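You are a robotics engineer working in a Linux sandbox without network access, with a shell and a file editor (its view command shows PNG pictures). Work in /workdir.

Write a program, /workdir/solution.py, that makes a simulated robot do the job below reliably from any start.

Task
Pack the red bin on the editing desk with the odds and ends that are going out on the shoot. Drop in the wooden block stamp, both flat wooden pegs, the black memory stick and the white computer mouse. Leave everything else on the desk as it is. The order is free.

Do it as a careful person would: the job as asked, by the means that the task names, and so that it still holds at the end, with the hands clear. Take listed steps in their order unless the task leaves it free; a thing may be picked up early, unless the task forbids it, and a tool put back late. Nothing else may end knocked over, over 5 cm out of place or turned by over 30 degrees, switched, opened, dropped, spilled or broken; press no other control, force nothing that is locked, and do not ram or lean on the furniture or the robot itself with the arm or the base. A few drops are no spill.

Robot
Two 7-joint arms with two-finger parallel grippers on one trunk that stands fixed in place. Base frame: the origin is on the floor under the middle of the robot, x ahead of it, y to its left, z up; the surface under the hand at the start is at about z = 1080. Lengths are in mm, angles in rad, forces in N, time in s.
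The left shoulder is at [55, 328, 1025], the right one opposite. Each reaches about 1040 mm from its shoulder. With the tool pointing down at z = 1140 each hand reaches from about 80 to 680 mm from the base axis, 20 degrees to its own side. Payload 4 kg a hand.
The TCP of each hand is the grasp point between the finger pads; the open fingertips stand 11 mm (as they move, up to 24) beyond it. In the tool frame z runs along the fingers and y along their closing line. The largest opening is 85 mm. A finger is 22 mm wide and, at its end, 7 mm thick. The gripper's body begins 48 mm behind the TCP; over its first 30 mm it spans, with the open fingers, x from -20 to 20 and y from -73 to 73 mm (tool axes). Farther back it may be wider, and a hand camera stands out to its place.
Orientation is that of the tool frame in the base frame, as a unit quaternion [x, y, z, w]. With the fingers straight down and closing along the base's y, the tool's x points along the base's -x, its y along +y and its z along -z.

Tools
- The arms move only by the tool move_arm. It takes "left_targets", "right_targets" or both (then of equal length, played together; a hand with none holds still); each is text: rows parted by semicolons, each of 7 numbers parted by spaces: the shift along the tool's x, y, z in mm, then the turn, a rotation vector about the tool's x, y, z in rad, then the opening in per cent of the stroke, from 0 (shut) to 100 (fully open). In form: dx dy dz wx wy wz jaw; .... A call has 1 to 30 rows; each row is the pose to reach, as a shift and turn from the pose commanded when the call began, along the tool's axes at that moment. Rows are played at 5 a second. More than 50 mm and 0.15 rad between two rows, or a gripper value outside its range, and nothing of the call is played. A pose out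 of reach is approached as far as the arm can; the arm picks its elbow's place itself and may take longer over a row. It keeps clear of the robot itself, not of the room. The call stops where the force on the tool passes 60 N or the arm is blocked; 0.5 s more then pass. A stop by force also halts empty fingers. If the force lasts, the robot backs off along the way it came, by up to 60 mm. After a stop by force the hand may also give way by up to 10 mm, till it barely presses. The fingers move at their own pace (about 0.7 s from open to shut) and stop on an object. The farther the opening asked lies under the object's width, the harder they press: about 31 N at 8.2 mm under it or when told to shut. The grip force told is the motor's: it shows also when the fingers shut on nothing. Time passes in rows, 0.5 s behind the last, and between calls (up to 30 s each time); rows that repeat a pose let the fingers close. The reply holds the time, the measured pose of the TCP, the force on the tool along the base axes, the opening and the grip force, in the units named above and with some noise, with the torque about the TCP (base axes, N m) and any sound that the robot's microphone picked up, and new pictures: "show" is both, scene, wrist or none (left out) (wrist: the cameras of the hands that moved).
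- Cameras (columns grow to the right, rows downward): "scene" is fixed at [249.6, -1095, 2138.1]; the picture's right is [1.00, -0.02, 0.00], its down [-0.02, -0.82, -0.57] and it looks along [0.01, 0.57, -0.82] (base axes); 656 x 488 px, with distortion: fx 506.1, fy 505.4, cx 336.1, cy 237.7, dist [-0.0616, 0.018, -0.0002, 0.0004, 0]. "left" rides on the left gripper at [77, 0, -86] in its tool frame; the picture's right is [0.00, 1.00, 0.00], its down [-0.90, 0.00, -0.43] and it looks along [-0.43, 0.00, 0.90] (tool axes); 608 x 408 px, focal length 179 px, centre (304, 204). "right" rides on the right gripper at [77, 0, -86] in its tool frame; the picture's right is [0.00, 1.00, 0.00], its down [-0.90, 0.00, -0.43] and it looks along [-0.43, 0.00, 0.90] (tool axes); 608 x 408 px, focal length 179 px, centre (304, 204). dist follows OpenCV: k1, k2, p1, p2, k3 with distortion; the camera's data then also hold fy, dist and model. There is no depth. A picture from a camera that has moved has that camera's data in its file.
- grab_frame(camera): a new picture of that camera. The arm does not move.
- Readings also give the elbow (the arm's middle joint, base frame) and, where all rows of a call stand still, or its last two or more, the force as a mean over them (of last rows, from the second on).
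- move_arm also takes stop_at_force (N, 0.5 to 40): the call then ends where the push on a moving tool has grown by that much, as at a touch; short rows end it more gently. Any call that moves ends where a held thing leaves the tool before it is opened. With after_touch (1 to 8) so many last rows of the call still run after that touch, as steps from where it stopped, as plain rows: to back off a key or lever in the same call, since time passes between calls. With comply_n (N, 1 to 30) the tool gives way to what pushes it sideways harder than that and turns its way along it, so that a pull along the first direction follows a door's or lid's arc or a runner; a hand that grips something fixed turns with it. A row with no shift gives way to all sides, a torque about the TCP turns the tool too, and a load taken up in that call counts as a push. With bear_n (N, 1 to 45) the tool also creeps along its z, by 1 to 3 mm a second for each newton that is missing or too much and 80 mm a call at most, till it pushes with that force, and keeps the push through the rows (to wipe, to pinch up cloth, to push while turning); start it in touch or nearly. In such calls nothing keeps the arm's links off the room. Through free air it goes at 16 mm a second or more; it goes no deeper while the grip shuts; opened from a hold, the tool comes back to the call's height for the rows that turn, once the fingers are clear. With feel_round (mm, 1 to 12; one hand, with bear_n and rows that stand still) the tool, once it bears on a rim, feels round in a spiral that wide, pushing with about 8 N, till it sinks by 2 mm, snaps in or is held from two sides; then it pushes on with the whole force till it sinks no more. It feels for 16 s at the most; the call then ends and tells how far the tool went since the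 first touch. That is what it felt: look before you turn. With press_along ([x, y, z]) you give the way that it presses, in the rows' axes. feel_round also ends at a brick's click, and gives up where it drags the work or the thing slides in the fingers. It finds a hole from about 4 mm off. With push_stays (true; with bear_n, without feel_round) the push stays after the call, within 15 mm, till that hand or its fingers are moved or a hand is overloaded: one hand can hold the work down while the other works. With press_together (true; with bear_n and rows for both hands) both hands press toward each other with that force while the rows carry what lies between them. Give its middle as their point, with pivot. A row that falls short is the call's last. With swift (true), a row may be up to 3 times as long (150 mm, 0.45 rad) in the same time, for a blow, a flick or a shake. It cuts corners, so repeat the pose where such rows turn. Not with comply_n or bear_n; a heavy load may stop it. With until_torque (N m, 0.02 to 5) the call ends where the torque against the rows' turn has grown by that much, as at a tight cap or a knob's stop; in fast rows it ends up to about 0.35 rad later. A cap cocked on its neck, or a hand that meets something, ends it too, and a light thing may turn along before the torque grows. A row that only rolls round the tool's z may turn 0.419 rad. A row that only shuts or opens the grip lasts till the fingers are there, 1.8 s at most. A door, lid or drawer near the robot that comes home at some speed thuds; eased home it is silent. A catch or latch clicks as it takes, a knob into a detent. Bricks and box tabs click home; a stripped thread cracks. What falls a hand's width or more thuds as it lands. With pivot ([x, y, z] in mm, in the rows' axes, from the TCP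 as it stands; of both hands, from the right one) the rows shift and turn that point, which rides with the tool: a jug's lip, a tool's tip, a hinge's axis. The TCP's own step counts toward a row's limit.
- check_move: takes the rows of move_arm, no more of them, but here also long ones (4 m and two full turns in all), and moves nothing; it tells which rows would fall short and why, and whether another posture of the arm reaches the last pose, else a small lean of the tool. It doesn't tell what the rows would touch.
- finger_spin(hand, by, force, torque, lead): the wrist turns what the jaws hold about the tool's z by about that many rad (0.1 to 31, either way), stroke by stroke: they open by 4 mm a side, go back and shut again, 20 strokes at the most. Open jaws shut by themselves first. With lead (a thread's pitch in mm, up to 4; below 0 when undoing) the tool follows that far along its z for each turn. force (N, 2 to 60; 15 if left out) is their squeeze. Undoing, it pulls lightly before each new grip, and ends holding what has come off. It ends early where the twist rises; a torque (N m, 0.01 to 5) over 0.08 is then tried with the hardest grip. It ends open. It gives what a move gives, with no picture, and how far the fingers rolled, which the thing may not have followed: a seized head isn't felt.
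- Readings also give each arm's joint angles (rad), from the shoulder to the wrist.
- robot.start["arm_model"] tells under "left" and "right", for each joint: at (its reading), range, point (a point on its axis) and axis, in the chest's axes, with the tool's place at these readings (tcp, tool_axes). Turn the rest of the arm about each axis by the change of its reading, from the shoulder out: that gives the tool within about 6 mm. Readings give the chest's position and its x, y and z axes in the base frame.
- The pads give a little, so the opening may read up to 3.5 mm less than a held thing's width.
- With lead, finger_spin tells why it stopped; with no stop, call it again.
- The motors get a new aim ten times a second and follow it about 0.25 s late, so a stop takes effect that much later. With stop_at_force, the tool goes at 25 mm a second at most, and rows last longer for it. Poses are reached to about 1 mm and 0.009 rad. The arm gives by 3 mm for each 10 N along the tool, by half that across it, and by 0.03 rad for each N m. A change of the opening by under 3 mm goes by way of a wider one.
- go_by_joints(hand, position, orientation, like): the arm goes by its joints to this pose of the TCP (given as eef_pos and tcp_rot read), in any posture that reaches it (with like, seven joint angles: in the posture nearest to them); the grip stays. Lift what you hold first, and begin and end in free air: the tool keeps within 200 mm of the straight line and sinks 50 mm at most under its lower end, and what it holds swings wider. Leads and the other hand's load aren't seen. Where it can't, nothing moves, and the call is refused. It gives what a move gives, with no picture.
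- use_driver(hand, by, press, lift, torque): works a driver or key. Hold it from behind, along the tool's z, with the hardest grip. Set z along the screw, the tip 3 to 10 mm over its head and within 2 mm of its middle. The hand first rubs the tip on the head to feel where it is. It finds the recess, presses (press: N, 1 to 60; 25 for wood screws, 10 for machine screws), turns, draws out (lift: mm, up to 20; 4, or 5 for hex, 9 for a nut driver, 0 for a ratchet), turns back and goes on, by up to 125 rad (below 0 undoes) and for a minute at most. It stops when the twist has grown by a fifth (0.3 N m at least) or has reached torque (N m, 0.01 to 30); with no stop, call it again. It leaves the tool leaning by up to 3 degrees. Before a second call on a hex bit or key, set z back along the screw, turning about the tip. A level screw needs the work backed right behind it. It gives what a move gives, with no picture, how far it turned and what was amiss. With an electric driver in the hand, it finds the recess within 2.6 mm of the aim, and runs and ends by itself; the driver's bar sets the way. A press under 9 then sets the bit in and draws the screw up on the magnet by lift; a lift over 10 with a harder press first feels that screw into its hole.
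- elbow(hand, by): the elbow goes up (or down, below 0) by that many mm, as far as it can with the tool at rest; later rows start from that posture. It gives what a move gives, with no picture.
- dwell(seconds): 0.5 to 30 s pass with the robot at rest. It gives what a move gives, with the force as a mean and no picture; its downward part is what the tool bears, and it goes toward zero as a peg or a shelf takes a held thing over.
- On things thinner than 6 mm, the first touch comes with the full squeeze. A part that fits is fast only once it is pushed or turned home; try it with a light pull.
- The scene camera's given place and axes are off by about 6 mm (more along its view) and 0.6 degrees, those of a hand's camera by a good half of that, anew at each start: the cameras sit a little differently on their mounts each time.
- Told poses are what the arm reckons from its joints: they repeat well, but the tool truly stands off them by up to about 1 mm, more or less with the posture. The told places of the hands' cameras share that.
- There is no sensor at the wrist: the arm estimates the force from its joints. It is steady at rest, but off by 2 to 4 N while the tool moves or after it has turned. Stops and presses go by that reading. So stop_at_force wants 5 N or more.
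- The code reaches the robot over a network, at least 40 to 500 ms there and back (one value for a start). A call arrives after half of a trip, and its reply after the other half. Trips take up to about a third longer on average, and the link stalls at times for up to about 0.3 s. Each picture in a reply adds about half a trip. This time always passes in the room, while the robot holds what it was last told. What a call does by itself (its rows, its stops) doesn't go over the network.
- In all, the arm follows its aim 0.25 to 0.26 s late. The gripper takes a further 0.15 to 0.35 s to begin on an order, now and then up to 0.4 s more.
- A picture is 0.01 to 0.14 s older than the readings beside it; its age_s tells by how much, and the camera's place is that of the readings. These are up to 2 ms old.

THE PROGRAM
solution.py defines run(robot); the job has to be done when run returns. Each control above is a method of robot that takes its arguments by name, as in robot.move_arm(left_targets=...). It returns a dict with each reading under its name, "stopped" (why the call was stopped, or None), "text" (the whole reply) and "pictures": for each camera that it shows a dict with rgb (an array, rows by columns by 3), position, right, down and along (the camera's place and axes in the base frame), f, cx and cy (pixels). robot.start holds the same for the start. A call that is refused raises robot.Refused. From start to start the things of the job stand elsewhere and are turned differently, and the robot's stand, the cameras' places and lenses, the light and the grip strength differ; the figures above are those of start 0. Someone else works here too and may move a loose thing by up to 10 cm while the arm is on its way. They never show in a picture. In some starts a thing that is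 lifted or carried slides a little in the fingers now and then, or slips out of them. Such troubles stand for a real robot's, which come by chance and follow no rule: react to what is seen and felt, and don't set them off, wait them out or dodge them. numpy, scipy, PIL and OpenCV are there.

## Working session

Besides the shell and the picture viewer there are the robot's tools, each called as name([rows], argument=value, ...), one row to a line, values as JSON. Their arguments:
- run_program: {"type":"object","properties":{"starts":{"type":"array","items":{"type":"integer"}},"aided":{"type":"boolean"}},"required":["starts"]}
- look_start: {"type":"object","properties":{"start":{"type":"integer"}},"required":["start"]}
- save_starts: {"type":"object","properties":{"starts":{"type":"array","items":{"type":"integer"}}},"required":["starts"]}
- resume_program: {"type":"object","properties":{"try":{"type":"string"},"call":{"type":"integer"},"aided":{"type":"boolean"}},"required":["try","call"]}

Start 0 reads:
clock: 0.0
left_eef_pos: [373.5, 335.5, 1129.3]
left_tcp_rot: [0.0, 1.0, 0.0, 0.0]
left_force: [0.0, 0.0, 0.0]
left_moment: [0.0, 0.0, 0.0]
left_opening: 85.2
left_grasp_force: 0.0
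left_joint angles: [-1.878, -0.305, -1.405, 1.567, -0.302, 1.623, -2.677]
left_elbow: [90.0, 200.0, 1424.0]
right_eef_pos: [485.0, -226.8, 1128.6]
right_tcp_rot: [0.0, 1.0, 0.0, -0.001]
right_force: [0.0, 0.0, 0.0]
right_moment: [0.0, 0.0, 0.0]
right_opening: 85.2
right_grasp_force: 0.1
right_joint angles: [-0.169, 0.361, -0.632, 1.22, 0.211, 1.627, 2.721]
right_elbow: [201.9, -361.0, 1420.1]
chest position: [0.1, 0.2, 1024.7]
chest axes: [[1.0, 0.0, 0.0], [0.0, 1.0, 0.0], [0.0, 0.0, 1.0]]
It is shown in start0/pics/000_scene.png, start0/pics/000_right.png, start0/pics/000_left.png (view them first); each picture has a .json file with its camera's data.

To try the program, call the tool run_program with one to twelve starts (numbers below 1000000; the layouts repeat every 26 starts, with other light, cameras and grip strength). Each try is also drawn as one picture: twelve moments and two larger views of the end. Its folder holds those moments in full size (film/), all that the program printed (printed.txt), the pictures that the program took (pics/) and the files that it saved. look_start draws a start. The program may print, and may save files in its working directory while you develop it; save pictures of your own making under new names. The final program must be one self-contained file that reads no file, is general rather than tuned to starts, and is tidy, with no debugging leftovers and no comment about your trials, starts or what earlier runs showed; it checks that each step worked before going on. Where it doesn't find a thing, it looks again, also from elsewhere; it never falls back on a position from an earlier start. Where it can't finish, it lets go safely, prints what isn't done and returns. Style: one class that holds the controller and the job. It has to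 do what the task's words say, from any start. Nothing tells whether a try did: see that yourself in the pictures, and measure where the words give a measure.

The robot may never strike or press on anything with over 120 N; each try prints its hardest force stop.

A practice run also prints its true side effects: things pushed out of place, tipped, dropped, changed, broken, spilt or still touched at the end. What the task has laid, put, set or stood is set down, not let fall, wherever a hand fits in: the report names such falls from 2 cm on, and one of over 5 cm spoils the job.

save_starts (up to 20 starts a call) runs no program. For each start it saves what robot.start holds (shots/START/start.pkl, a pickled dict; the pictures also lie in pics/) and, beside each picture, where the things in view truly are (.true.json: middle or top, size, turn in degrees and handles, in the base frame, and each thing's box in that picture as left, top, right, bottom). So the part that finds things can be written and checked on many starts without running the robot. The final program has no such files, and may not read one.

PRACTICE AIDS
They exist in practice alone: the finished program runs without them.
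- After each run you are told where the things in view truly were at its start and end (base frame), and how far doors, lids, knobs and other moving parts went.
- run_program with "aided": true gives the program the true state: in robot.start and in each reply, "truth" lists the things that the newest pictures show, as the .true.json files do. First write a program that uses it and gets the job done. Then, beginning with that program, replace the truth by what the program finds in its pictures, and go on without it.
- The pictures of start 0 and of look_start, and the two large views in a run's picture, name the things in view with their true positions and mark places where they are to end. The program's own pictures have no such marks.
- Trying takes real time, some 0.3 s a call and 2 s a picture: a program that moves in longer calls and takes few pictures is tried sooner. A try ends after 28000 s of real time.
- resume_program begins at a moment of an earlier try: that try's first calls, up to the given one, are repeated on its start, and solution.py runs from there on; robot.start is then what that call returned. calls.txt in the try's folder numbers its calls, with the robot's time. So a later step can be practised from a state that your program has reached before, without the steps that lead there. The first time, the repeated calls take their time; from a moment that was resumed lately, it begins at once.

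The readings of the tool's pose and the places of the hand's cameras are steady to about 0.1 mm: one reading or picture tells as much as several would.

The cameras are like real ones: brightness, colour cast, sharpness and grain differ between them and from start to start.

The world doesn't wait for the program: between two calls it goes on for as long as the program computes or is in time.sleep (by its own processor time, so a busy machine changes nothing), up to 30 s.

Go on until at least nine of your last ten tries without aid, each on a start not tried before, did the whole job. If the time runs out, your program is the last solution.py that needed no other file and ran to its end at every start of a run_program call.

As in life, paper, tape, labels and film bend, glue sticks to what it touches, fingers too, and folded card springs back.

```bash
cd /workdir; ls -laR . | head -50; cat start0/pics/*.json; nproc; free -g; python3 -V; pip list 2>/dev/null
```

```text
.:
total 16
drwxr-xr-x  4 agent agent 4096 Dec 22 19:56 .
drwxr-xr-x 22 root  root  4096 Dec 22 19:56 ..
drwxr-xr-x  2 agent agent 4096 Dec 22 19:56 pics
drwxr-xr-x  3 agent agent 4096 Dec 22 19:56 start0

./pics:
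total 8
drwxr-xr-x 2 agent agent 4096 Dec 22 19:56 .
drwxr-xr-x 4 agent agent 4096 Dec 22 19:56 ..

./start0:
total 12
drwxr-xr-x 3 agent agent 4096 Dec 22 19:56 .
drwxr-xr-x 4 agent agent 4096 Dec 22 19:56 ..
drwxr-xr-x 2 agent agent 4096 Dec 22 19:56 pics

./start0/pics:
total 1240
drwxr-xr-x 2 agent agent   4096 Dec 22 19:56 .
drwxr-xr-x 3 agent agent   4096 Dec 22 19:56 ..
-rw-r--r-- 1 agent agent    193 Jan  1  1970 000_left.json
-rw-r--r-- 1 agent agent 373352 Jan  1  1970 000_left.png
-rw-r--r-- 1 agent agent    196 Jan  1  1970 000_right.json
-rw-r--r-- 1 agent agent 355255 Jan  1  1970 000_right.png
-rw-r--r-- 1 agent agent    275 Jan  1  1970 000_scene.json
-rw-r--r-- 1 agent agent 515869 Jan  1  1970 000_scene.png
{"position": [296.8, 335.2, 1215.1], "right": [0.0004, 1.0, 0.0012], "down": [0.9024, -0.0008, 0.4309], "along": [0.4309, 0.0009, -0.9024], "f": 178.9, "cx": 304.0, "cy": 204.0, "age_s": 0.115}{"position": [409.3, -228.1, 1215.0], "right": [0.0015, 1.0, -0.0002], "down": [0.9033, -0.0012, 0.4288], "along": [0.4288, -0.0008, -0.9033], "f": 178.9, "cx": 304.0, "cy": 204.0, "age_s": 0.103}{"position": [249.6, -1095.0, 2138.1], "right": [0.9998, -0.0201, 0.0], "down": [-0.0164, -0.8189, -0.5737], "along": [0.0115, 0.5735, -0.8191], "f": 506.1, "cx": 336.1, "cy": 237.7, "fy": 505.4, "dist": [-0.0616, 0.018, -0.0002, 0.0004, 0], "model": "radial", "age_s": 0.09}2
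               total        used        free      shared  buff/cache   available
Mem:               3           0           3           0           0           3
Swap:              0           0           0
Python 3.13.15
```

View /workdir/start0/pics/000_scene.png

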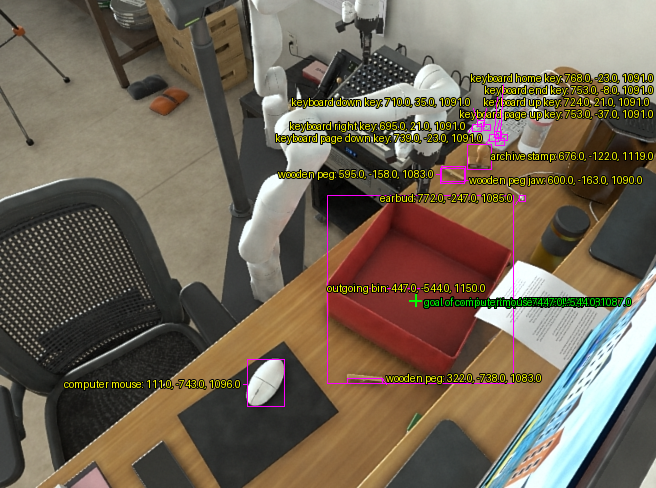

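View /workdir/start0/pics/000_right.png

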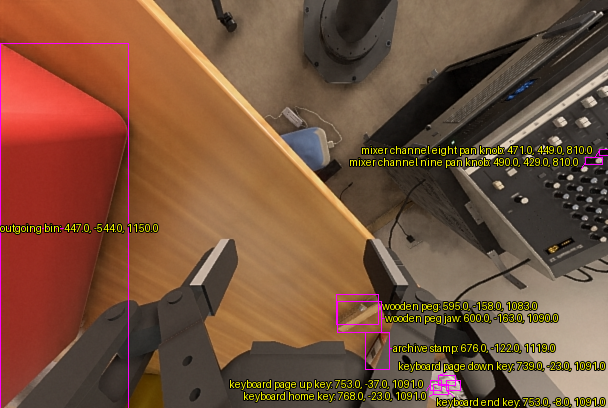

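View /workdir/start0/pics/000_left.png

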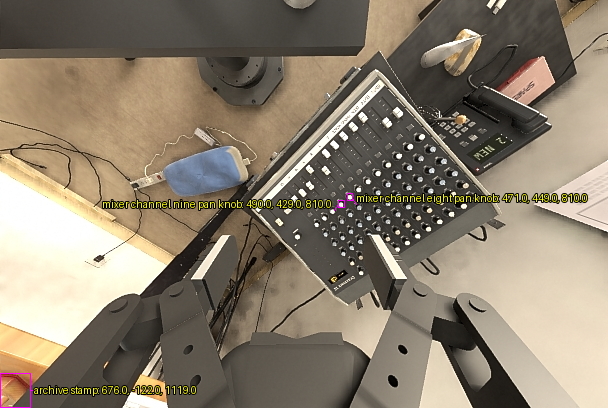

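save_starts(starts=[0,1,2,3,4,5,6,7,8,9,10,11,12])

```text
shots/0: start.pkl, pics/000_scene.true.json, pics/000_right.true.json, pics/000_left.true.json
shots/1: start.pkl, pics/000_scene.true.json, pics/000_right.true.json, pics/000_left.true.json
shots/2: start.pkl, pics/000_scene.true.json, pics/000_right.true.json, pics/000_left.true.json
shots/3: start.pkl, pics/000_scene.true.json, pics/000_right.true.json, pics/000_left.true.json
shots/4: start.pkl, pics/000_scene.true.json, pics/000_right.true.json, pics/000_left.true.json
shots/5: start.pkl, pics/000_scene.true.json, pics/000_right.true.json, pics/000_left.true.json
shots/6: start.pkl, pics/000_scene.true.json, pics/000_right.true.json, pics/000_left.true.json
shots/7: start.pkl, pics/000_scene.true.json, pics/000_right.true.json, pics/000_left.true.json
shots/8: start.pkl, pics/000_scene.true.json, pics/000_right.true.json, pics/000_left.true.json
shots/9: start.pkl, pics/000_scene.true.json, pics/000_right.true.json, pics/000_left.true.json
shots/10: start.pkl, pics/000_scene.true.json, pics/000_right.true.json, pics/000_left.true.json
shots/11: start.pkl, pics/000_scene.true.json, pics/000_right.true.json, pics/000_left.true.json
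shots/12: start.pkl, pics/000_scene.true.json, pics/000_right.true.json, pics/000_left.true.json
```

```bash
cd /workdir; ls -R shots | head -40; python3 -c "
import numpy, scipy, cv2, PIL; print(numpy.__version__, scipy.__version__, cv2.__version__, PIL.__version__)"; python3 -c "import sklearn" ; python3 -c "import torch"; python3 -c "import matplotlib"; which gcc g++
```

```text
shots:
0
1
10
11
12
2
3
4
5
6
7
8
9

shots/0:
pics
start.pkl

shots/0/pics:
000_left.json
000_left.png
000_left.true.json
000_right.json
000_right.png
000_right.true.json
000_scene.json
000_scene.png
000_scene.true.json

shots/1:
pics
start.pkl

shots/1/pics:
000_left.json
000_left.png
000_left.true.json
000_right.json
000_right.png
2.3.5 1.16.1 4.12.0 12.3.0Traceback (most recent call last):
  File "<string>", line 1, in <module>
    import sklearn
ModuleNotFoundError: No module named 'sklearn'
Traceback (most recent call last):
  File "<string>", line 1, in <module>
    import torch
ModuleNotFoundError: No module named 'torch'
Traceback (most recent call last):
  File "<string>", line 1, in <module>
    import matplotlib
ModuleNotFoundError: No module named 'matplotlib'
which: no gcc in (/usr/local/sbin:/usr/local/bin:/usr/sbin:/usr/bin:/sbin:/bin)
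which: no g++ in (/usr/local/sbin:/usr/local/bin:/usr/sbin:/usr/bin:/sbin:/bin)
```

```bash
cd /workdir; cat shots/0/pics/000_scene.true.json; echo; cat shots/0/pics/000_right.true.json; python3 -c "
import pickle
s=pickle.load(open('shots/0/start.pkl','rb'))
for k,v in s.items():
    if k=='pictures':
        for c,p in v.items(): print(c,{a:(b if a!='rgb' else b.shape) for a,b in p.items()})
    else: print(k,repr(v))
"
```

```text
{"time_s": 0.0, "things": [{"name": "archive stamp", "centre": [676.0, -122.0, 1119.0], "size": [62.0, 32.0, 78.0], "yaw": -9.0, "tilt": 0, "foot_top_z": [1080.0, 1158.0], "handles": [[676.0, -122.0, 1141.0]], "box": [467, 144, 491, 169]}, {"name": "outgoing bin", "centre": [447.0, -544.0, 1150.0], "size": [300.0, 300.0, 140.0], "yaw": 56.0, "tilt": 0, "foot_top_z": [1080.0, 1220.0], "box": [327, 195, 513, 383]}, {"name": "wooden peg", "centre": [595.0, -158.0, 1083.0], "size": [74.0, 10.0, 6.0], "yaw": 138.0, "tilt": 0, "foot_top_z": [1080.0, 1086.0], "box": [440, 168, 464, 183]}, {"name": "wooden peg", "centre": [322.0, -738.0, 1083.0], "size": [74.0, 10.0, 6.0], "yaw": 174.0, "tilt": 0, "foot_top_z": [1080.0, 1086.0], "box": [347, 378, 382, 383]}, {"name": "computer mouse", "centre": [111.0, -743.0, 1096.0], "size": [111.0, 60.0, 26.0], "yaw": -120.0, "tilt": 0, "foot_top_z": [1083.0, 1109.0], "box": [247, 359, 284, 406]}, {"name": "wooden peg jaw", "centre": [600.0, -163.0, 1090.0], "moves": "turns", "axis": [-0.66, -0.75, 0.0], "pivot": [595.0, -158.0, 1086.0], "now": -0.0, "shut_open": [0.0, 10.0], "box": [441, 166, 465, 181]}, {"name": "earbud", "centre": [772.0, -247.0, 1085.0], "size": [18.0, 12.0, 11.0], "yaw": -67.0, "tilt": 0, "foot_top_z": [1080.0, 1091.0], "box": [519, 195, 525, 201]}, {"name": "keyboard right key", "centre":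 [695.0, 21.0, 1091.0], "handles": [[695.0, 21.0, 1094.0]], "moves": "slides", "axis": [0.0, 0.0, -1.0], "now": -0.0, "shut_open": [0.0, 2.0], "box": [472, 124, 481, 131]}, {"name": "keyboard page down key", "centre": [739.0, -23.0, 1091.0], "handles": [[739.0, -23.0, 1094.0]], "moves": "slides", "axis": [0.0, 0.0, -1.0], "now": -0.0, "shut_open": [0.0, 2.0], "box": [489, 134, 498, 141]}, {"name": "keyboard page up key", "centre": [753.0, -37.0, 1091.0], "handles": [[753.0, -37.0, 1094.0]], "moves": "slides", "axis": [0.0, 0.0, -1.0], "now": -0.0, "shut_open": [0.0, 2.0], "box": [495, 138, 504, 145]}, {"name": "keyboard up key", "centre": [724.0, 21.0, 1091.0], "handles": [[724.0, 21.0, 1094.0]], "moves": "slides", "axis": [0.0, 0.0, -1.0], "now": -0.0, "shut_open": [0.0, 2.0], "box": [483, 124, 490, 130]}, {"name": "keyboard down key", "centre": [710.0, 35.0, 1091.0], "handles": [[710.0, 35.0, 1094.0]], "moves": "slides", "axis": [0.0, 0.0, -1.0], "now": -0.0, "shut_open": [0.0, 2.0], "box": [477, 120, 484, 126]}, {"name": "keyboard end key", "centre": [753.0, -8.0, 1091.0], "handles": [[753.0, -8.0, 1094.0]], "moves": "slides", "axis": [0.0, 0.0, -1.0], "now": -0.0, "shut_open": [0.0, 2.0], "box": [494, 131, 501, 137]}, {"name": "keyboard home key", "centre": [768.0, -23.0, 1091.0], "handles": [[768.0, -23.0, 1094.0]], "moves": "slides", "axis": [0.0, 0.0, -1.0], "now": -0.0, "shut_open": [0.0, 2.0], "box": [500, 134, 507, 140]}, {"name": "mixer channel eight pan knob", "centre": [471.0, 449.0, 810.0], "handles": [[470.0, 448.0, 811.0]], "moves": "turns", "axis": [0.21, 0.21, -0.95], "pivot": [472.0, 450.0, 801.0], "now": -0.0, "shut_open": [-135.0, 135.0]}, {"name": "mixer channel nine pan knob", "centre": [490.0, 429.0, 810.0], "handles": [[490.0, 429.0, 811.0]], "moves":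 "turns", "axis": [0.21, 0.21, -0.95], "pivot": [492.0, 431.0, 801.0], "now": -0.0, "shut_open": [-135.0, 135.0]}]}
{"time_s": 0.0, "things": [{"name": "archive stamp", "centre": [676.0, -122.0, 1119.0], "size": [62.0, 32.0, 78.0], "yaw": -9.0, "tilt": 0, "foot_top_z": [1080.0, 1158.0], "handles": [[676.0, -122.0, 1141.0]], "box": [365, 332, 389, 369]}, {"name": "outgoing bin", "centre": [447.0, -544.0, 1150.0], "size": [300.0, 300.0, 140.0], "yaw": 56.0, "tilt": 0, "foot_top_z": [1080.0, 1220.0], "box": [0, 43, 128, 408]}, {"name": "wooden peg", "centre": [595.0, -158.0, 1083.0], "size": [74.0, 10.0, 6.0], "yaw": 138.0, "tilt": 0, "foot_top_z": [1080.0, 1086.0], "box": [336, 294, 378, 324]}, {"name": "wooden peg", "centre": [322.0, -738.0, 1083.0], "size": [74.0, 10.0, 6.0], "yaw": 174.0, "tilt": 0, "foot_top_z": [1080.0, 1086.0]}, {"name": "computer mouse", "centre": [111.0, -743.0, 1096.0], "size": [111.0, 60.0, 26.0], "yaw": -120.0, "tilt": 0, "foot_top_z": [1083.0, 1109.0]}, {"name": "wooden peg jaw", "centre": [600.0, -163.0, 1090.0], "moves": "turns", "axis": [-0.66, -0.75, 0.0], "pivot": [595.0, -158.0, 1086.0], "now": -0.0, "shut_open": [0.0, 10.0], "box": [337, 301, 381, 332]}, {"name": "earbud", "centre": [772.0, -247.0, 1085.0], "size": [18.0, 12.0, 11.0], "yaw": -67.0, "tilt": 0, "foot_top_z": [1080.0, 1091.0]}, {"name": "keyboard right key", "centre": [695.0, 21.0, 1091.0], "handles": [[695.0, 21.0, 1094.0]], "moves": "slides", "axis": [0.0, 0.0, -1.0], "now": -0.0, "shut_open": [0.0, 2.0]}, {"name": "keyboard page down key", "centre": [739.0, -23.0, 1091.0], "handles": [[739.0, -23.0, 1094.0]], "moves": "slides", "axis": [0.0, 0.0, -1.0], "now": -0.0, "shut_open": [0.0, 2.0], "box": [438, 375, 455, 385]}, {"name": "keyboard page up key", "centre": [753.0,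 -37.0, 1091.0], "handles": [[753.0, -37.0, 1094.0]], "moves": "slides", "axis": [0.0, 0.0, -1.0], "now": -0.0, "shut_open": [0.0, 2.0], "box": [430, 380, 441, 390]}, {"name": "keyboard up key", "centre": [724.0, 21.0, 1091.0], "handles": [[724.0, 21.0, 1094.0]], "moves": "slides", "axis": [0.0, 0.0, -1.0], "now": -0.0, "shut_open": [0.0, 2.0]}, {"name": "keyboard down key", "centre": [710.0, 35.0, 1091.0], "handles": [[710.0, 35.0, 1094.0]], "moves": "slides", "axis": [0.0, 0.0, -1.0], "now": -0.0, "shut_open": [0.0, 2.0]}, {"name": "keyboard end key", "centre": [753.0, -8.0, 1091.0], "handles": [[753.0, -8.0, 1094.0]], "moves": "slides", "axis": [0.0, 0.0, -1.0], "now": -0.0, "shut_open": [0.0, 2.0], "box": [446, 380, 460, 390]}, {"name": "keyboard home key", "centre": [768.0, -23.0, 1091.0], "handles": [[768.0, -23.0, 1094.0]], "moves": "slides", "axis": [0.0, 0.0, -1.0], "now": -0.0, "shut_open": [0.0, 2.0], "box": [433, 384, 448, 394]}, {"name": "mixer channel eight pan knob", "centre": [471.0, 449.0, 810.0], "handles": [[470.0, 448.0, 811.0]], "moves": "turns", "axis": [0.21, 0.21, -0.95], "pivot": [472.0, 450.0, 801.0], "now": -0.0, "shut_open": [-135.0, 135.0], "box": [599, 149, 608, 155]}, {"name": "mixer channel nine pan knob", "centre": [490.0, 429.0, 810.0], "handles": [[490.0, 429.0, 811.0]], "moves": "turns", "axis": [0.21, 0.21, -0.95], "pivot": [492.0, 431.0, 801.0], "now": -0.0, "shut_open": [-135.0, 135.0], "box": [585, 157, 602, 164]}]}stopped None
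text 'clock: 0.0\nleft_eef_pos: [373.5, 335.5, 1129.3]\nleft_tcp_rot: [0.0, 1.0, 0.0, 0.0]\nleft_force: [0.0, 0.0, 0.0]\nleft_moment: [0.0, 0.0, 0.0]\nleft_opening: 85.2\nleft_grasp_force: 0.0\nleft_joint angles: [-1.878, -0.305, -1.405, 1.567, -0.302, 1.623, -2.677]\nleft_elbow: [90.0, 200.0, 1424.0]\nright_eef_pos: [485.0, -226.8, 1128.6]\nright_tcp_rot: [0.0, 1.0, 0.0, -0.001]\nright_force: [0.0, 0.0, 0.0]\nright_moment: [0.0, 0.0, 0.0]\nright_opening: 85.2\nright_grasp_force: 0.1\nright_joint angles: [-0.169, 0.361, -0.632, 1.22, 0.211, 1.627, 2.721]\nright_elbow: [201.9, -361.0, 1420.1]\nchest position: [0.1, 0.2, 1024.7]\nchest axes: [[1.0, 0.0, 0.0], [0.0, 1.0, 0.0], [0.0, 0.0, 1.0]]'
clock 0.0
left_eef_pos [373.5, 335.5, 1129.3]
left_tcp_rot [0.0, 1.0, 0.0, 0.0]
left_force [0.0, 0.0, 0.0]
left_moment [0.0, 0.0, 0.0]
left_opening 85.2
left_grasp_force 0.0
left_joint angles [-1.878, -0.305, -1.405, 1.567, -0.302, 1.623, -2.677]
left_elbow [90.0, 200.0, 1424.0]
right_eef_pos [485.0, -226.8, 1128.6]
right_tcp_rot [0.0, 1.0, 0.0, -0.001]
right_force [0.0, 0.0, 0.0]
right_moment [0.0, 0.0, 0.0]
right_opening 85.2
right_grasp_force 0.1
right_joint angles [-0.169, 0.361, -0.632, 1.22, 0.211, 1.627, 2.721]
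right_elbow [201.9, -361.0, 1420.1]
chest position [0.1, 0.2, 1024.7]
chest axes [[1.0, 0.0, 0.0], [0.0, 1.0, 0.0], [0.0, 0.0, 1.0]]
scene {'position': array([  249.6, -1095. ,  2138.1]), 'right': array([ 0.9998, -0.0201,  0.    ]), 'down': array([-0.0164, -0.8189, -0.5737]), 'along': array([ 0.0115,  0.5735, -0.8191]), 'f': 506.1, 'cx': 336.1, 'cy': 237.7, 'fy': 505.4, 'dist': array([-0.0616,  0.018 , -0.0002,  0.0004,  0.    ]), 'model': 'radial', 'age_s': 0.09, 'rgb': (488, 656, 3)}
right {'position': array([ 409.3, -228.1, 1215. ]), 'right': array([ 1.5e-03,  1.0e+00, -2.0e-04]), 'down': array([ 0.9033, -0.0012,  0.4288]), 'along': array([ 4.288e-01, -8.000e-04, -9.033e-01]), 'f': 178.9, 'cx': 304.0, 'cy': 204.0, 'age_s': 0.103, 'rgb': (408, 608, 3)}
left {'position': array([ 296.8,  335.2, 1215.1]), 'right': array([4.0e-04, 1.0e+00, 1.2e-03]), 'down': array([ 9.024e-01, -8.000e-04,  4.309e-01]), 'along': array([ 4.309e-01,  9.000e-04, -9.024e-01]), 'f': 178.9, 'cx': 304.0, 'cy': 204.0, 'age_s': 0.115, 'rgb': (408, 608, 3)}
arm_model {'left': {'at': [-1.87745, -0.30561, -1.40412, 1.56748, -0.30142, 1.62316, -2.67699], 'range': [[-3.05433, 3.05433], [-2.19911, 2.19911], [-3.05433, 3.05433], [0.03491, 2.53073], [-3.05433, 3.05433], [-2.04204, 2.04204], [-3.05433, 3.05433]], 'point': [[60.0, 330.0, -128.4], [54.9, 328.4, 0.0], [67.9, 266.1, 200.6], [89.8, 200.4, 399.4], [278.7, 288.2, 408.5], [373.4, 335.5, 414.1], [373.5, 335.4, 246.7]], 'axis': [[0.0, 0.0, -1.0], [-0.9534, -0.3018, 0.0], [0.0908, -0.2868, 0.9537], [-0.442, 0.8465, 0.2967], [0.8927, 0.4475, 0.053], [-0.4481, 0.894, 0.0002], [0.0004, 0.0005, -1.0]], 'slides': [False, False, False, False, False, False, False], 'tcp': [373.6, 335.5, 104.6], 'tool_axes': [[-1.0, -0.0001, -0.0004], [-0.0001, 1.0, 0.0005], [0.0004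, 0.0005, -1.0]]}, 'right': {'at': [-0.16877, 0.36111, -0.63268, 1.21981, 0.21084, 1.62665, 2.72027], 'range': [[-3.05433, 3.05433], [-2.19911, 2.19911], [-3.05433, 3.05433], [0.03491, 2.53073], [-3.05433, 3.05433], [-2.04204, 2.04204], [-3.05433, 3.05433]], 'point': [[60.0, -330.0, -128.4], [59.1, -335.3, 0.0], [131.3, -354.1, 196.8], [202.0, -360.9, 395.0], [389.3, -270.2, 407.6], [485.8, -226.8, 413.3], [485.5, -226.8, 245.8]], 'axis': [[0.0, 0.0, 1.0], [0.168, 0.9858, 0.0], [-0.3483, 0.0594, -0.9355], [-0.4098, 0.8879, 0.2089], [-0.9114, -0.4079, -0.0541], [-0.4085, 0.9128, 0.0], [0.0015, 0.0007, 1.0]], 'slides': [False, False, False, False, False, False, False], 'tcp': [485.2, -226.9, 103.8], 'tool_axes': [[-1.0, 0.0005, 0.0015], [0.0005, 1.0, -0.0007], [-0.0015, -0.0007, -1.0]]}}
```

View /workdir/shots/0/pics/000_scene.png

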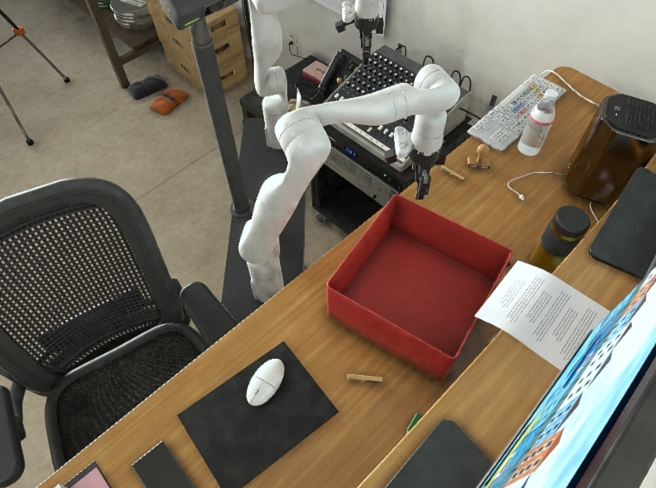

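save_starts(starts=[13,14,15,16,17,18,19,20,21,22,23,24,25])

```text
shots/13: start.pkl, pics/000_scene.true.json, pics/000_right.true.json, pics/000_left.true.json
shots/14: start.pkl, pics/000_scene.true.json, pics/000_right.true.json, pics/000_left.true.json
shots/15: start.pkl, pics/000_scene.true.json, pics/000_right.true.json, pics/000_left.true.json
shots/16: start.pkl, pics/000_scene.true.json, pics/000_right.true.json, pics/000_left.true.json
shots/17: start.pkl, pics/000_scene.true.json, pics/000_right.true.json, pics/000_left.true.json
shots/18: start.pkl, pics/000_scene.true.json, pics/000_right.true.json, pics/000_left.true.json
shots/19: start.pkl, pics/000_scene.true.json, pics/000_right.true.json, pics/000_left.true.json
shots/20: start.pkl, pics/000_scene.true.json, pics/000_right.true.json, pics/000_left.true.json
shots/21: start.pkl, pics/000_scene.true.json, pics/000_right.true.json, pics/000_left.true.json
shots/22: start.pkl, pics/000_scene.true.json, pics/000_right.true.json, pics/000_left.true.json
shots/23: start.pkl, pics/000_scene.true.json, pics/000_right.true.json, pics/000_left.true.json
shots/24: start.pkl, pics/000_scene.true.json, pics/000_right.true.json, pics/000_left.true.json
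shots/25: start.pkl, pics/000_scene.true.json, pics/000_right.true.json, pics/000_left.true.json
```

```bash
cd /workdir; mkdir -p v; cat > summ.py <<'E'
import json,sys,pickle,glob
for s in sorted(int(x.split('/')[1]) for x in glob.glob('shots/*/start.pkl')):
    st=pickle.load(open(f'shots/{s}/start.pkl','rb'))
    seen={}
    for c in ['scene','right','left']:
        for t in json.load(open(f'shots/{s}/pics/000_{c}.true.json'))['things']:
            if 'key' in t['name'] or 'knob' in t['name'] or 'jaw' in t['name']: continue
            k=(t['name'],tuple(t['centre']))
            seen.setdefault(k,[t,''])
            if 'box' in t: seen[k][1]+=c[0]
    print('==',s,st['right_eef_pos'],st['left_eef_pos'],st['pictures']['scene']['position'],st['pictures']['scene']['along'],st['pictures']['scene']['f'],st['pictures']['right']['f'])
    for k,(t,c) in sorted(seen.items()):
        print('   ',t['name'],t['centre'],t.get('size'),t.get('yaw'),t.get('tilt'),c)
E
python3 summ.py | head -150
```

```text
== 0 [485.0, -226.8, 1128.6] [373.5, 335.5, 1129.3] [  249.6 -1095.   2138.1] [ 0.0115  0.5735 -0.8191] 506.1 178.9
    archive stamp [676.0, -122.0, 1119.0] [62.0, 32.0, 78.0] -9.0 0 srl
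    computer mouse [111.0, -743.0, 1096.0] [111.0, 60.0, 26.0] -120.0 0 s
    earbud [772.0, -247.0, 1085.0] [18.0, 12.0, 11.0] -67.0 0 s
    outgoing bin [447.0, -544.0, 1150.0] [300.0, 300.0, 140.0] 56.0 0 sr
    wooden peg [322.0, -738.0, 1083.0] [74.0, 10.0, 6.0] 174.0 0 s
    wooden peg [595.0, -158.0, 1083.0] [74.0, 10.0, 6.0] 138.0 0 sr
== 1 [485.6, -227.6, 1129.6] [373.5, 335.5, 1129.5] [1416.5 -199.3 2269.4] [-0.7177 -0.0155 -0.6962] 626.2 178.9
    archive stamp [660.0, -449.0, 1119.0] [62.0, 32.0, 78.0] -104.0 0 s
    computer mouse [147.0, -778.0, 1096.0] [111.0, 60.0, 26.0] -120.0 0 s
    earbud [808.0, -283.0, 1085.0] [18.0, 12.0, 11.0] -67.0 0 s
    memory stick [602.0, -235.0, 1084.0] [55.0, 18.0, 9.0] -169.0 0 sr
    mixer channel eight fader [448.0, 356.0, 782.0] None None None srl
    outgoing bin [445.0, -523.0, 1150.0] [300.0, 300.0, 140.0] 133.0 0 sr
    wooden peg [496.0, -282.0, 1083.0] [74.0, 10.0, 6.0] -67.0 0 sr
== 2 [499.1, -335.7, 1129.7] [363.0, 258.0, 1129.9] [ 804.6 -239.2 2201.3] [-0.3064  0.5034 -0.8079] 540.8 178.9
    archive stamp [218.0, 761.0, 1119.0] [62.0, 32.0, 78.0] -94.0 0 s
    chair left armrest [501.0, 0.0, 889.0] None None None srl
    chair right armrest [808.0, -491.0, 889.0] None None None rl
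    chair seat [605.0, -278.0, 707.0] None None None srl
    computer mouse [743.0, 182.0, 1096.0] [111.0, 60.0, 26.0] -30.0 0 s
    memory stick [339.0, 879.0, 1084.0] [55.0, 18.0, 9.0] 150.0 0 s
    outgoing bin [495.0, 453.0, 1150.0] [300.0, 300.0, 140.0] -45.0 0 sl
    wooden peg [213.0, 623.0, 1083.0] [74.0, 10.0, 6.0] 2.0 0 s
    wooden peg [549.0, 209.0, 1083.0] [74.0, 10.0, 6.0] -5.0 0 s
== 3 [499.0, -335.7, 1130.0] [168.1, 662.8, 1129.5] [ -29.  1203.5 1911.8] [ 0.3091 -0.6609 -0.6839] 492.1 178.9
    archive stamp [274.0, 760.0, 1119.0] [62.0, 32.0, 78.0] -101.0 0 sl
    computer mouse [672.0, 182.0, 1096.0] [111.0, 60.0, 26.0] -30.0 0 s
    earbud [177.0, 843.0, 1085.0] [18.0, 12.0, 11.0] 23.0 0 sl
    memory stick [175.0, 730.0, 1084.0] [55.0, 18.0, 9.0] 3.0 0 sl
    outgoing bin [474.0, 514.0, 1150.0] [300.0, 300.0, 140.0] 143.0 0 sl
    travel mug [386.0, 851.0, 1165.0] [74.0, 72.0, 170.0] -45.0 0 sl
    wooden peg [110.0, 785.0, 1083.0] [74.0, 10.0, 6.0] 149.0 0 sl
    wooden peg [549.0, 141.0, 1083.0] [74.0, 10.0, 6.0] -90.0 0 sl
== 4 [499.2, -335.6, 1129.3] [72.5, 673.9, 1129.7] [ 574.9  -79.5 2341.4] [-0.1461  0.3039 -0.9414] 463.0 178.9
    archive stamp [62.0, 651.0, 1119.0] [62.0, 32.0, 78.0] -133.0 0 sl
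    computer mouse [708.0, 147.0, 1096.0] [111.0, 60.0, 26.0] -30.0 0 s
    memory stick [146.0, 593.0, 1084.0] [55.0, 18.0, 9.0] 2.0 0 sl
    outgoing bin [498.0, 494.0, 1150.0] [300.0, 300.0, 140.0] -44.0 0 sl
    water bottle [23.0, 872.0, 1181.0] [64.0, 64.0, 203.0] -45.0 0 sl
    wooden peg [268.0, 712.0, 1083.0] [74.0, 10.0, 6.0] 10.0 0 sl
    wooden peg [646.0, 28.0, 1083.0] [74.0, 10.0, 6.0] 138.0 0 r
== 5 [168.2, -662.1, 1129.0] [498.8, 335.2, 1129.6] [ 908.8 -676.1 2221.9] [-0.4708  0.2358 -0.8501] 580.1 178.9
    archive stamp [603.0, -391.0, 1119.0] [62.0, 32.0, 78.0] 67.0 0 s
    computer mouse [147.0, -778.0, 1096.0] [111.0, 60.0, 26.0] -120.0 0 sr
    memory stick [552.0, -333.0, 1084.0] [55.0, 18.0, 9.0] 117.0 0 s
    mouse mat [133.0, -843.0, 1081.0] [270.0, 200.0, 3.0] -143.0 0 sr
    outgoing bin [417.0, -530.0, 1150.0] [300.0, 300.0, 140.0] -135.0 0 sr
    wooden peg [283.0, -725.0, 1083.0] [74.0, 10.0, 6.0] 109.0 0 sr
    wooden peg [725.0, -167.0, 1083.0] [74.0, 10.0, 6.0] 145.0 0 s
== 6 [485.3, -226.7, 1129.9] [374.0, 335.4, 1129.3] [  475.9 -1041.9  2131.4] [-0.1579  0.5465 -0.8225] 588.3 178.9
    archive stamp [607.0, -176.0, 1119.0] [62.0, 32.0, 78.0] -122.0 0 sr
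    computer mouse [111.0, -743.0, 1096.0] [111.0, 60.0, 26.0] -120.0 0 s
    earbud [772.0, -247.0, 1085.0] [18.0, 12.0, 11.0] -67.0 0 s
    memory stick [628.0, -440.0, 1084.0] [55.0, 18.0, 9.0] 95.0 0 s
    outgoing bin [398.0, -518.0, 1150.0] [300.0, 300.0, 140.0] 56.0 0 sr
    wooden peg [653.0, -315.0, 1083.0] [74.0, 10.0, 6.0] -164.0 0 sr
== 7 [167.8, -662.6, 1129.4] [374.2, 334.7, 1129.3] [-504.9 -430.1 2081.6] [ 0.7171  0.0194 -0.6967] 626.2 178.9
    archive stamp [780.0, -327.0, 1119.0] [62.0, 32.0, 78.0] 121.0 0 s
    charging lead small plug [179.0, -1008.0, 1083.0] [20.0, 9.0, 6.0] 159.0 0 s
    charging lead wide plug [371.0, -948.0, 1084.0] [28.0, 15.0, 8.0] 78.0 0 s
    computer mouse [111.0, -743.0, 1096.0] [111.0, 60.0, 26.0] -120.0 0 sr
    desk top [420.0, -769.0, 1057.0] None None None srl
    memory stick [376.0, -905.0, 1084.0] [55.0, 18.0, 9.0] -145.0 0 sr
    memory stick [417.0, -839.0, 1084.0] [55.0, 18.0, 9.0] -125.0 0 s
    memory stick [574.0, -239.0, 1084.0] [55.0, 18.0, 9.0] -144.0 0 s
    mixer channel eight fader [413.0, 391.0, 782.0] None None None l
    mixer channel ten fader [452.0, 352.0, 782.0] None None None sl
    mouse mat [97.0, -807.0, 1081.0] [270.0, 200.0, 3.0] -143.0 0 sr
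    outgoing bin [448.0, -543.0, 1150.0] [300.0, 300.0, 140.0] -45.0 0 sr
    wooden peg [127.0, -570.0, 1083.0] [74.0, 10.0, 6.0] 122.0 0 sr
    wooden peg [626.0, -138.0, 1083.0] [74.0, 10.0, 6.0] -25.0 0 s
== 8 [498.4, -335.0, 1129.4] [163.5, 655.7, 1129.8] [-117.3 1123.3 1894.8] [ 0.4106 -0.6272 -0.6619] 504.6 178.9
    archive stamp [411.0, 729.0, 1119.0] [62.0, 32.0, 78.0] -98.0 0 s
    computer mouse [743.0, 182.0, 1096.0] [111.0, 60.0, 26.0] -30.0 0 s
    earbud [247.0, 843.0, 1085.0] [18.0, 12.0, 11.0] 23.0 0 sl
    memory stick [182.0, 776.0, 1084.0] [55.0, 18.0, 9.0] 5.0 0 sl
    outgoing bin [530.0, 532.0, 1150.0] [300.0, 300.0, 140.0] -128.0 0 sl
    wooden peg [107.0, 727.0, 1083.0] [74.0, 10.0, 6.0] 54.0 0 sl
    wooden peg [577.0, 252.0, 1083.0] [74.0, 10.0, 6.0] 60.0 0 s
== 9 [472.8, -485.7, 1129.0] [373.8, 335.5, 1128.8] [ 680.5 -939.3 2149.3] [-0.2934  0.4687 -0.8332] 570.6 178.9
    archive stamp [734.0, -385.0, 1119.0] [62.0, 32.0, 78.0] -64.0 0 s
    computer mouse [147.0, -778.0, 1096.0] [111.0, 60.0, 26.0] -120.0 0 s
    cue sheet page [699.0, -720.0, 1272.0] None None None s
    desk top [455.0, -804.0, 1057.0] None None None sl
    memory stick [581.0, -231.0, 1084.0] [55.0, 18.0, 9.0] -88.0 0 s
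    mixer channel eight fader [448.0, 356.0, 782.0] None None None sl
    outgoing bin [426.0, -486.0, 1150.0] [300.0, 300.0, 140.0] 123.0 0 sr
    travel mug [816.0, -492.0, 1165.0] [74.0, 72.0, 170.0] -135.0 0 s
    wooden peg [325.0, -746.0, 1083.0] [74.0, 10.0, 6.0] -134.0 0 s
    wooden peg [692.0, -136.0, 1083.0] [74.0, 10.0, 6.0] 115.0 0 sl
== 10 [167.7, -662.5, 1129.3] [374.1, 335.1, 1129.3] [1227.8 -158.  1945. ] [-0.7495 -0.0702 -0.6583] 491.2 178.9
    archive stamp [684.0, -322.0, 1119.0] [62.0, 32.0, 78.0] -72.0 0 s
    chair left armrest [-35.0, -536.0, 889.0] None None None sr
    computer mouse [147.0, -778.0, 1096.0] [111.0, 60.0, 26.0] -120.0 0 sr
    desk top [455.0, -804.0, 1057.0] None None None srl
    memory stick [452.0, -874.0, 1084.0] [55.0, 18.0, 9.0] -125.0 0 r
    memory stick [632.0, -396.0, 1084.0] [55.0, 18.0, 9.0] -44.0 0 s
    mixer channel eight fader [448.0, 356.0, 782.0] None None None sl
    mixer channel seven fader [409.0, 355.0, 773.0] None None None sl
    mouse mat [133.0, -843.0, 1081.0] [270.0, 200.0, 3.0] -143.0 0 sr
    outgoing bin [437.0, -544.0, 1150.0] [300.0, 300.0, 140.0] -41.0 0 sr
    wooden peg [664.0, -151.0, 1083.0] [74.0, 10.0, 6.0] 39.0 0 sl
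== 11 [499.1, -335.3, 1129.1] [172.1, 661.5, 1129.5] [ 625.8 -101.7 2293.8] [-0.1455  0.352  -0.9246] 540.6 178.9
    archive stamp [333.0, 565.0, 1119.0] [62.0, 32.0, 78.0] 95.0 0 sl
    computer mouse [743.0, 111.0, 1096.0] [111.0, 60.0, 26.0] -30.0 0 sr
    earbud [247.0, 772.0, 1085.0] [18.0, 12.0, 11.0] 23.0 0 s
    earphone cord [231.0, 898.0, 1082.0] None None None sl
    memory stick [107.0, 660.0, 1084.0] [55.0, 18.0, 9.0] -66.0 0 sl
    outgoing bin [468.0, 368.0, 1150.0] [300.0, 300.0, 140.0] 138.0 0 sl
    travel mug [457.0, 780.0, 1165.0] [74.0, 72.0, 170.0] -45.0 0 s
    water bottle [58.0, 837.0, 1181.0] [64.0, 64.0, 203.0] -45.0 0 sl
    wooden peg [341.0, 653.0, 1083.0] [74.0, 10.0, 6.0] 143.0 0 sl
    wooden peg [605.0, 221.0, 1083.0] [74.0, 10.0, 6.0] 17.0 0 s
== 12 [373.8, -335.4, 1129.2] [373.8, 335.2, 1129.4] [ -261.8 -1226.2  2334.7] [ 0.3914  0.515  -0.7626] 611.0 178.9
    archive stamp [761.0, -406.0, 1119.0] [62.0, 32.0, 78.0] 89.0 0 s
    computer mouse [147.0, -778.0, 1096.0] [111.0, 60.0, 26.0] -120.0 0 s
    memory stick [686.0, -245.0, 1084.0] [55.0, 18.0, 9.0] 59.0 0 s
    mixer channel eight fader [448.0, 356.0, 782.0] None None None rl
    mixer channel seven fader [409.0, 355.0, 773.0] None None None rl
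    outgoing bin [454.0, -567.0, 1150.0] [300.0, 300.0, 140.0] -44.0 0 sr
    wooden peg [232.0, -660.0, 1083.0] [74.0, 10.0, 6.0] -16.0 0 s
    wooden peg [692.0, -103.0, 1083.0] [74.0, 10.0, 6.0] 11.0 0 srl
== 13 [499.1, -335.3, 1129.9] [616.8, 193.1, 1129.4] [ 245.3 1010.2 2072.8] [ 0.0567 -0.5679 -0.8212] 471.5 178.9
    archive stamp [160.0, 711.0, 1119.0] [62.0, 32.0, 78.0] -68.0 0 s
    chair left armrest [465.0, -35.0, 889.0] None None None srl
    charging lead [980.0, 327.0, 1082.0] None None None sl
    charging lead small plug [972.0, 214.0, 1083.0] [20.0, 9.0, 6.0] -111.0 0 s
    charging lead wide plug [913.0, 407.0, 1084.0] [28.0, 15.0, 8.0] 168.0 0 l
    computer mouse [708.0, 147.0, 1096.0] [111.0, 60.0, 26.0] -30.0 0 sl
    desk top [734.0, 455.0, 1057.0] None None None srl
    memory stick [280.0, 774.0, 1084.0] [55.0, 18.0, 9.0] 94.0 0 s
    memory stick [804.0, 452.0, 1084.0] [55.0, 18.0, 9.0] -35.0 0 sl
    memory stick [870.0, 411.0, 1084.0] [55.0, 18.0, 9.0] -55.0 0 sl
    mobile phone [904.0, -34.0, 1084.0] [74.0, 148.0, 8.0] -49.0 0 srl
    mouse mat [772.0, 133.0, 1081.0] [270.0, 200.0, 3.0] -53.0 0 srl
    outgoing bin [437.0, 406.0, 1150.0] [300.0, 300.0, 140.0] 138.0 0 sl
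    wooden peg [222.0, 495.0, 1083.0] [74.0, 10.0, 6.0] 38.0 0 s
    wooden peg [547.0, 106.0, 1083.0] [74.0, 10.0, 6.0] -39.0 0 l
== 14 [486.1, -227.1, 1128.9] [373.4, 334.7, 1129.3] [ 932.6 -640.  2154. ] [-0.4941  0.2445 -0.8343] 537.5 178.9
    archive stamp [660.0, -153.0, 1119.0] [62.0, 32.0, 78.0] 138.0 0 sr
    computer mouse [111.0, -743.0, 1096.0] [111.0, 60.0, 26.0] -120.0 0 s
    earbud [772.0, -247.0, 1085.0] [18.0, 12.0, 11.0] -67.0 0 s
    memory stick [716.0, -384.0, 1084.0] [55.0, 18.0, 9.0] -37.0 0 s
    outgoing bin [382.0, -495.0, 1150.0] [300.0, 300.0, 140.0] -135.0 0 sr
    wooden peg [609.0, -161.0, 1083.0] [74.0, 10.0, 6.0] 140.0 0 r
== 15 [498.8, -335.6, 1129.6] [374.1, 335.6, 1129.4] [ -52.6   -4.8 2328.1] [ 0.3191 -0.3525 -0.8797] 626.2 178.9
    archive stamp [645.0, -338.0, 1119.0] [62.0, 32.0, 78.0] -57.0 0 sr
    computer mouse [111.0, -743.0, 1096.0] [111.0, 60.0, 26.0] -120.0 0 s
    earbud [772.0, -247.0, 1085.0] [18.0, 12.0, 11.0] -67.0 0 sException ignored on flushing sys.stdout:
BrokenPipeError: [Errno 32] Broken pipe
```

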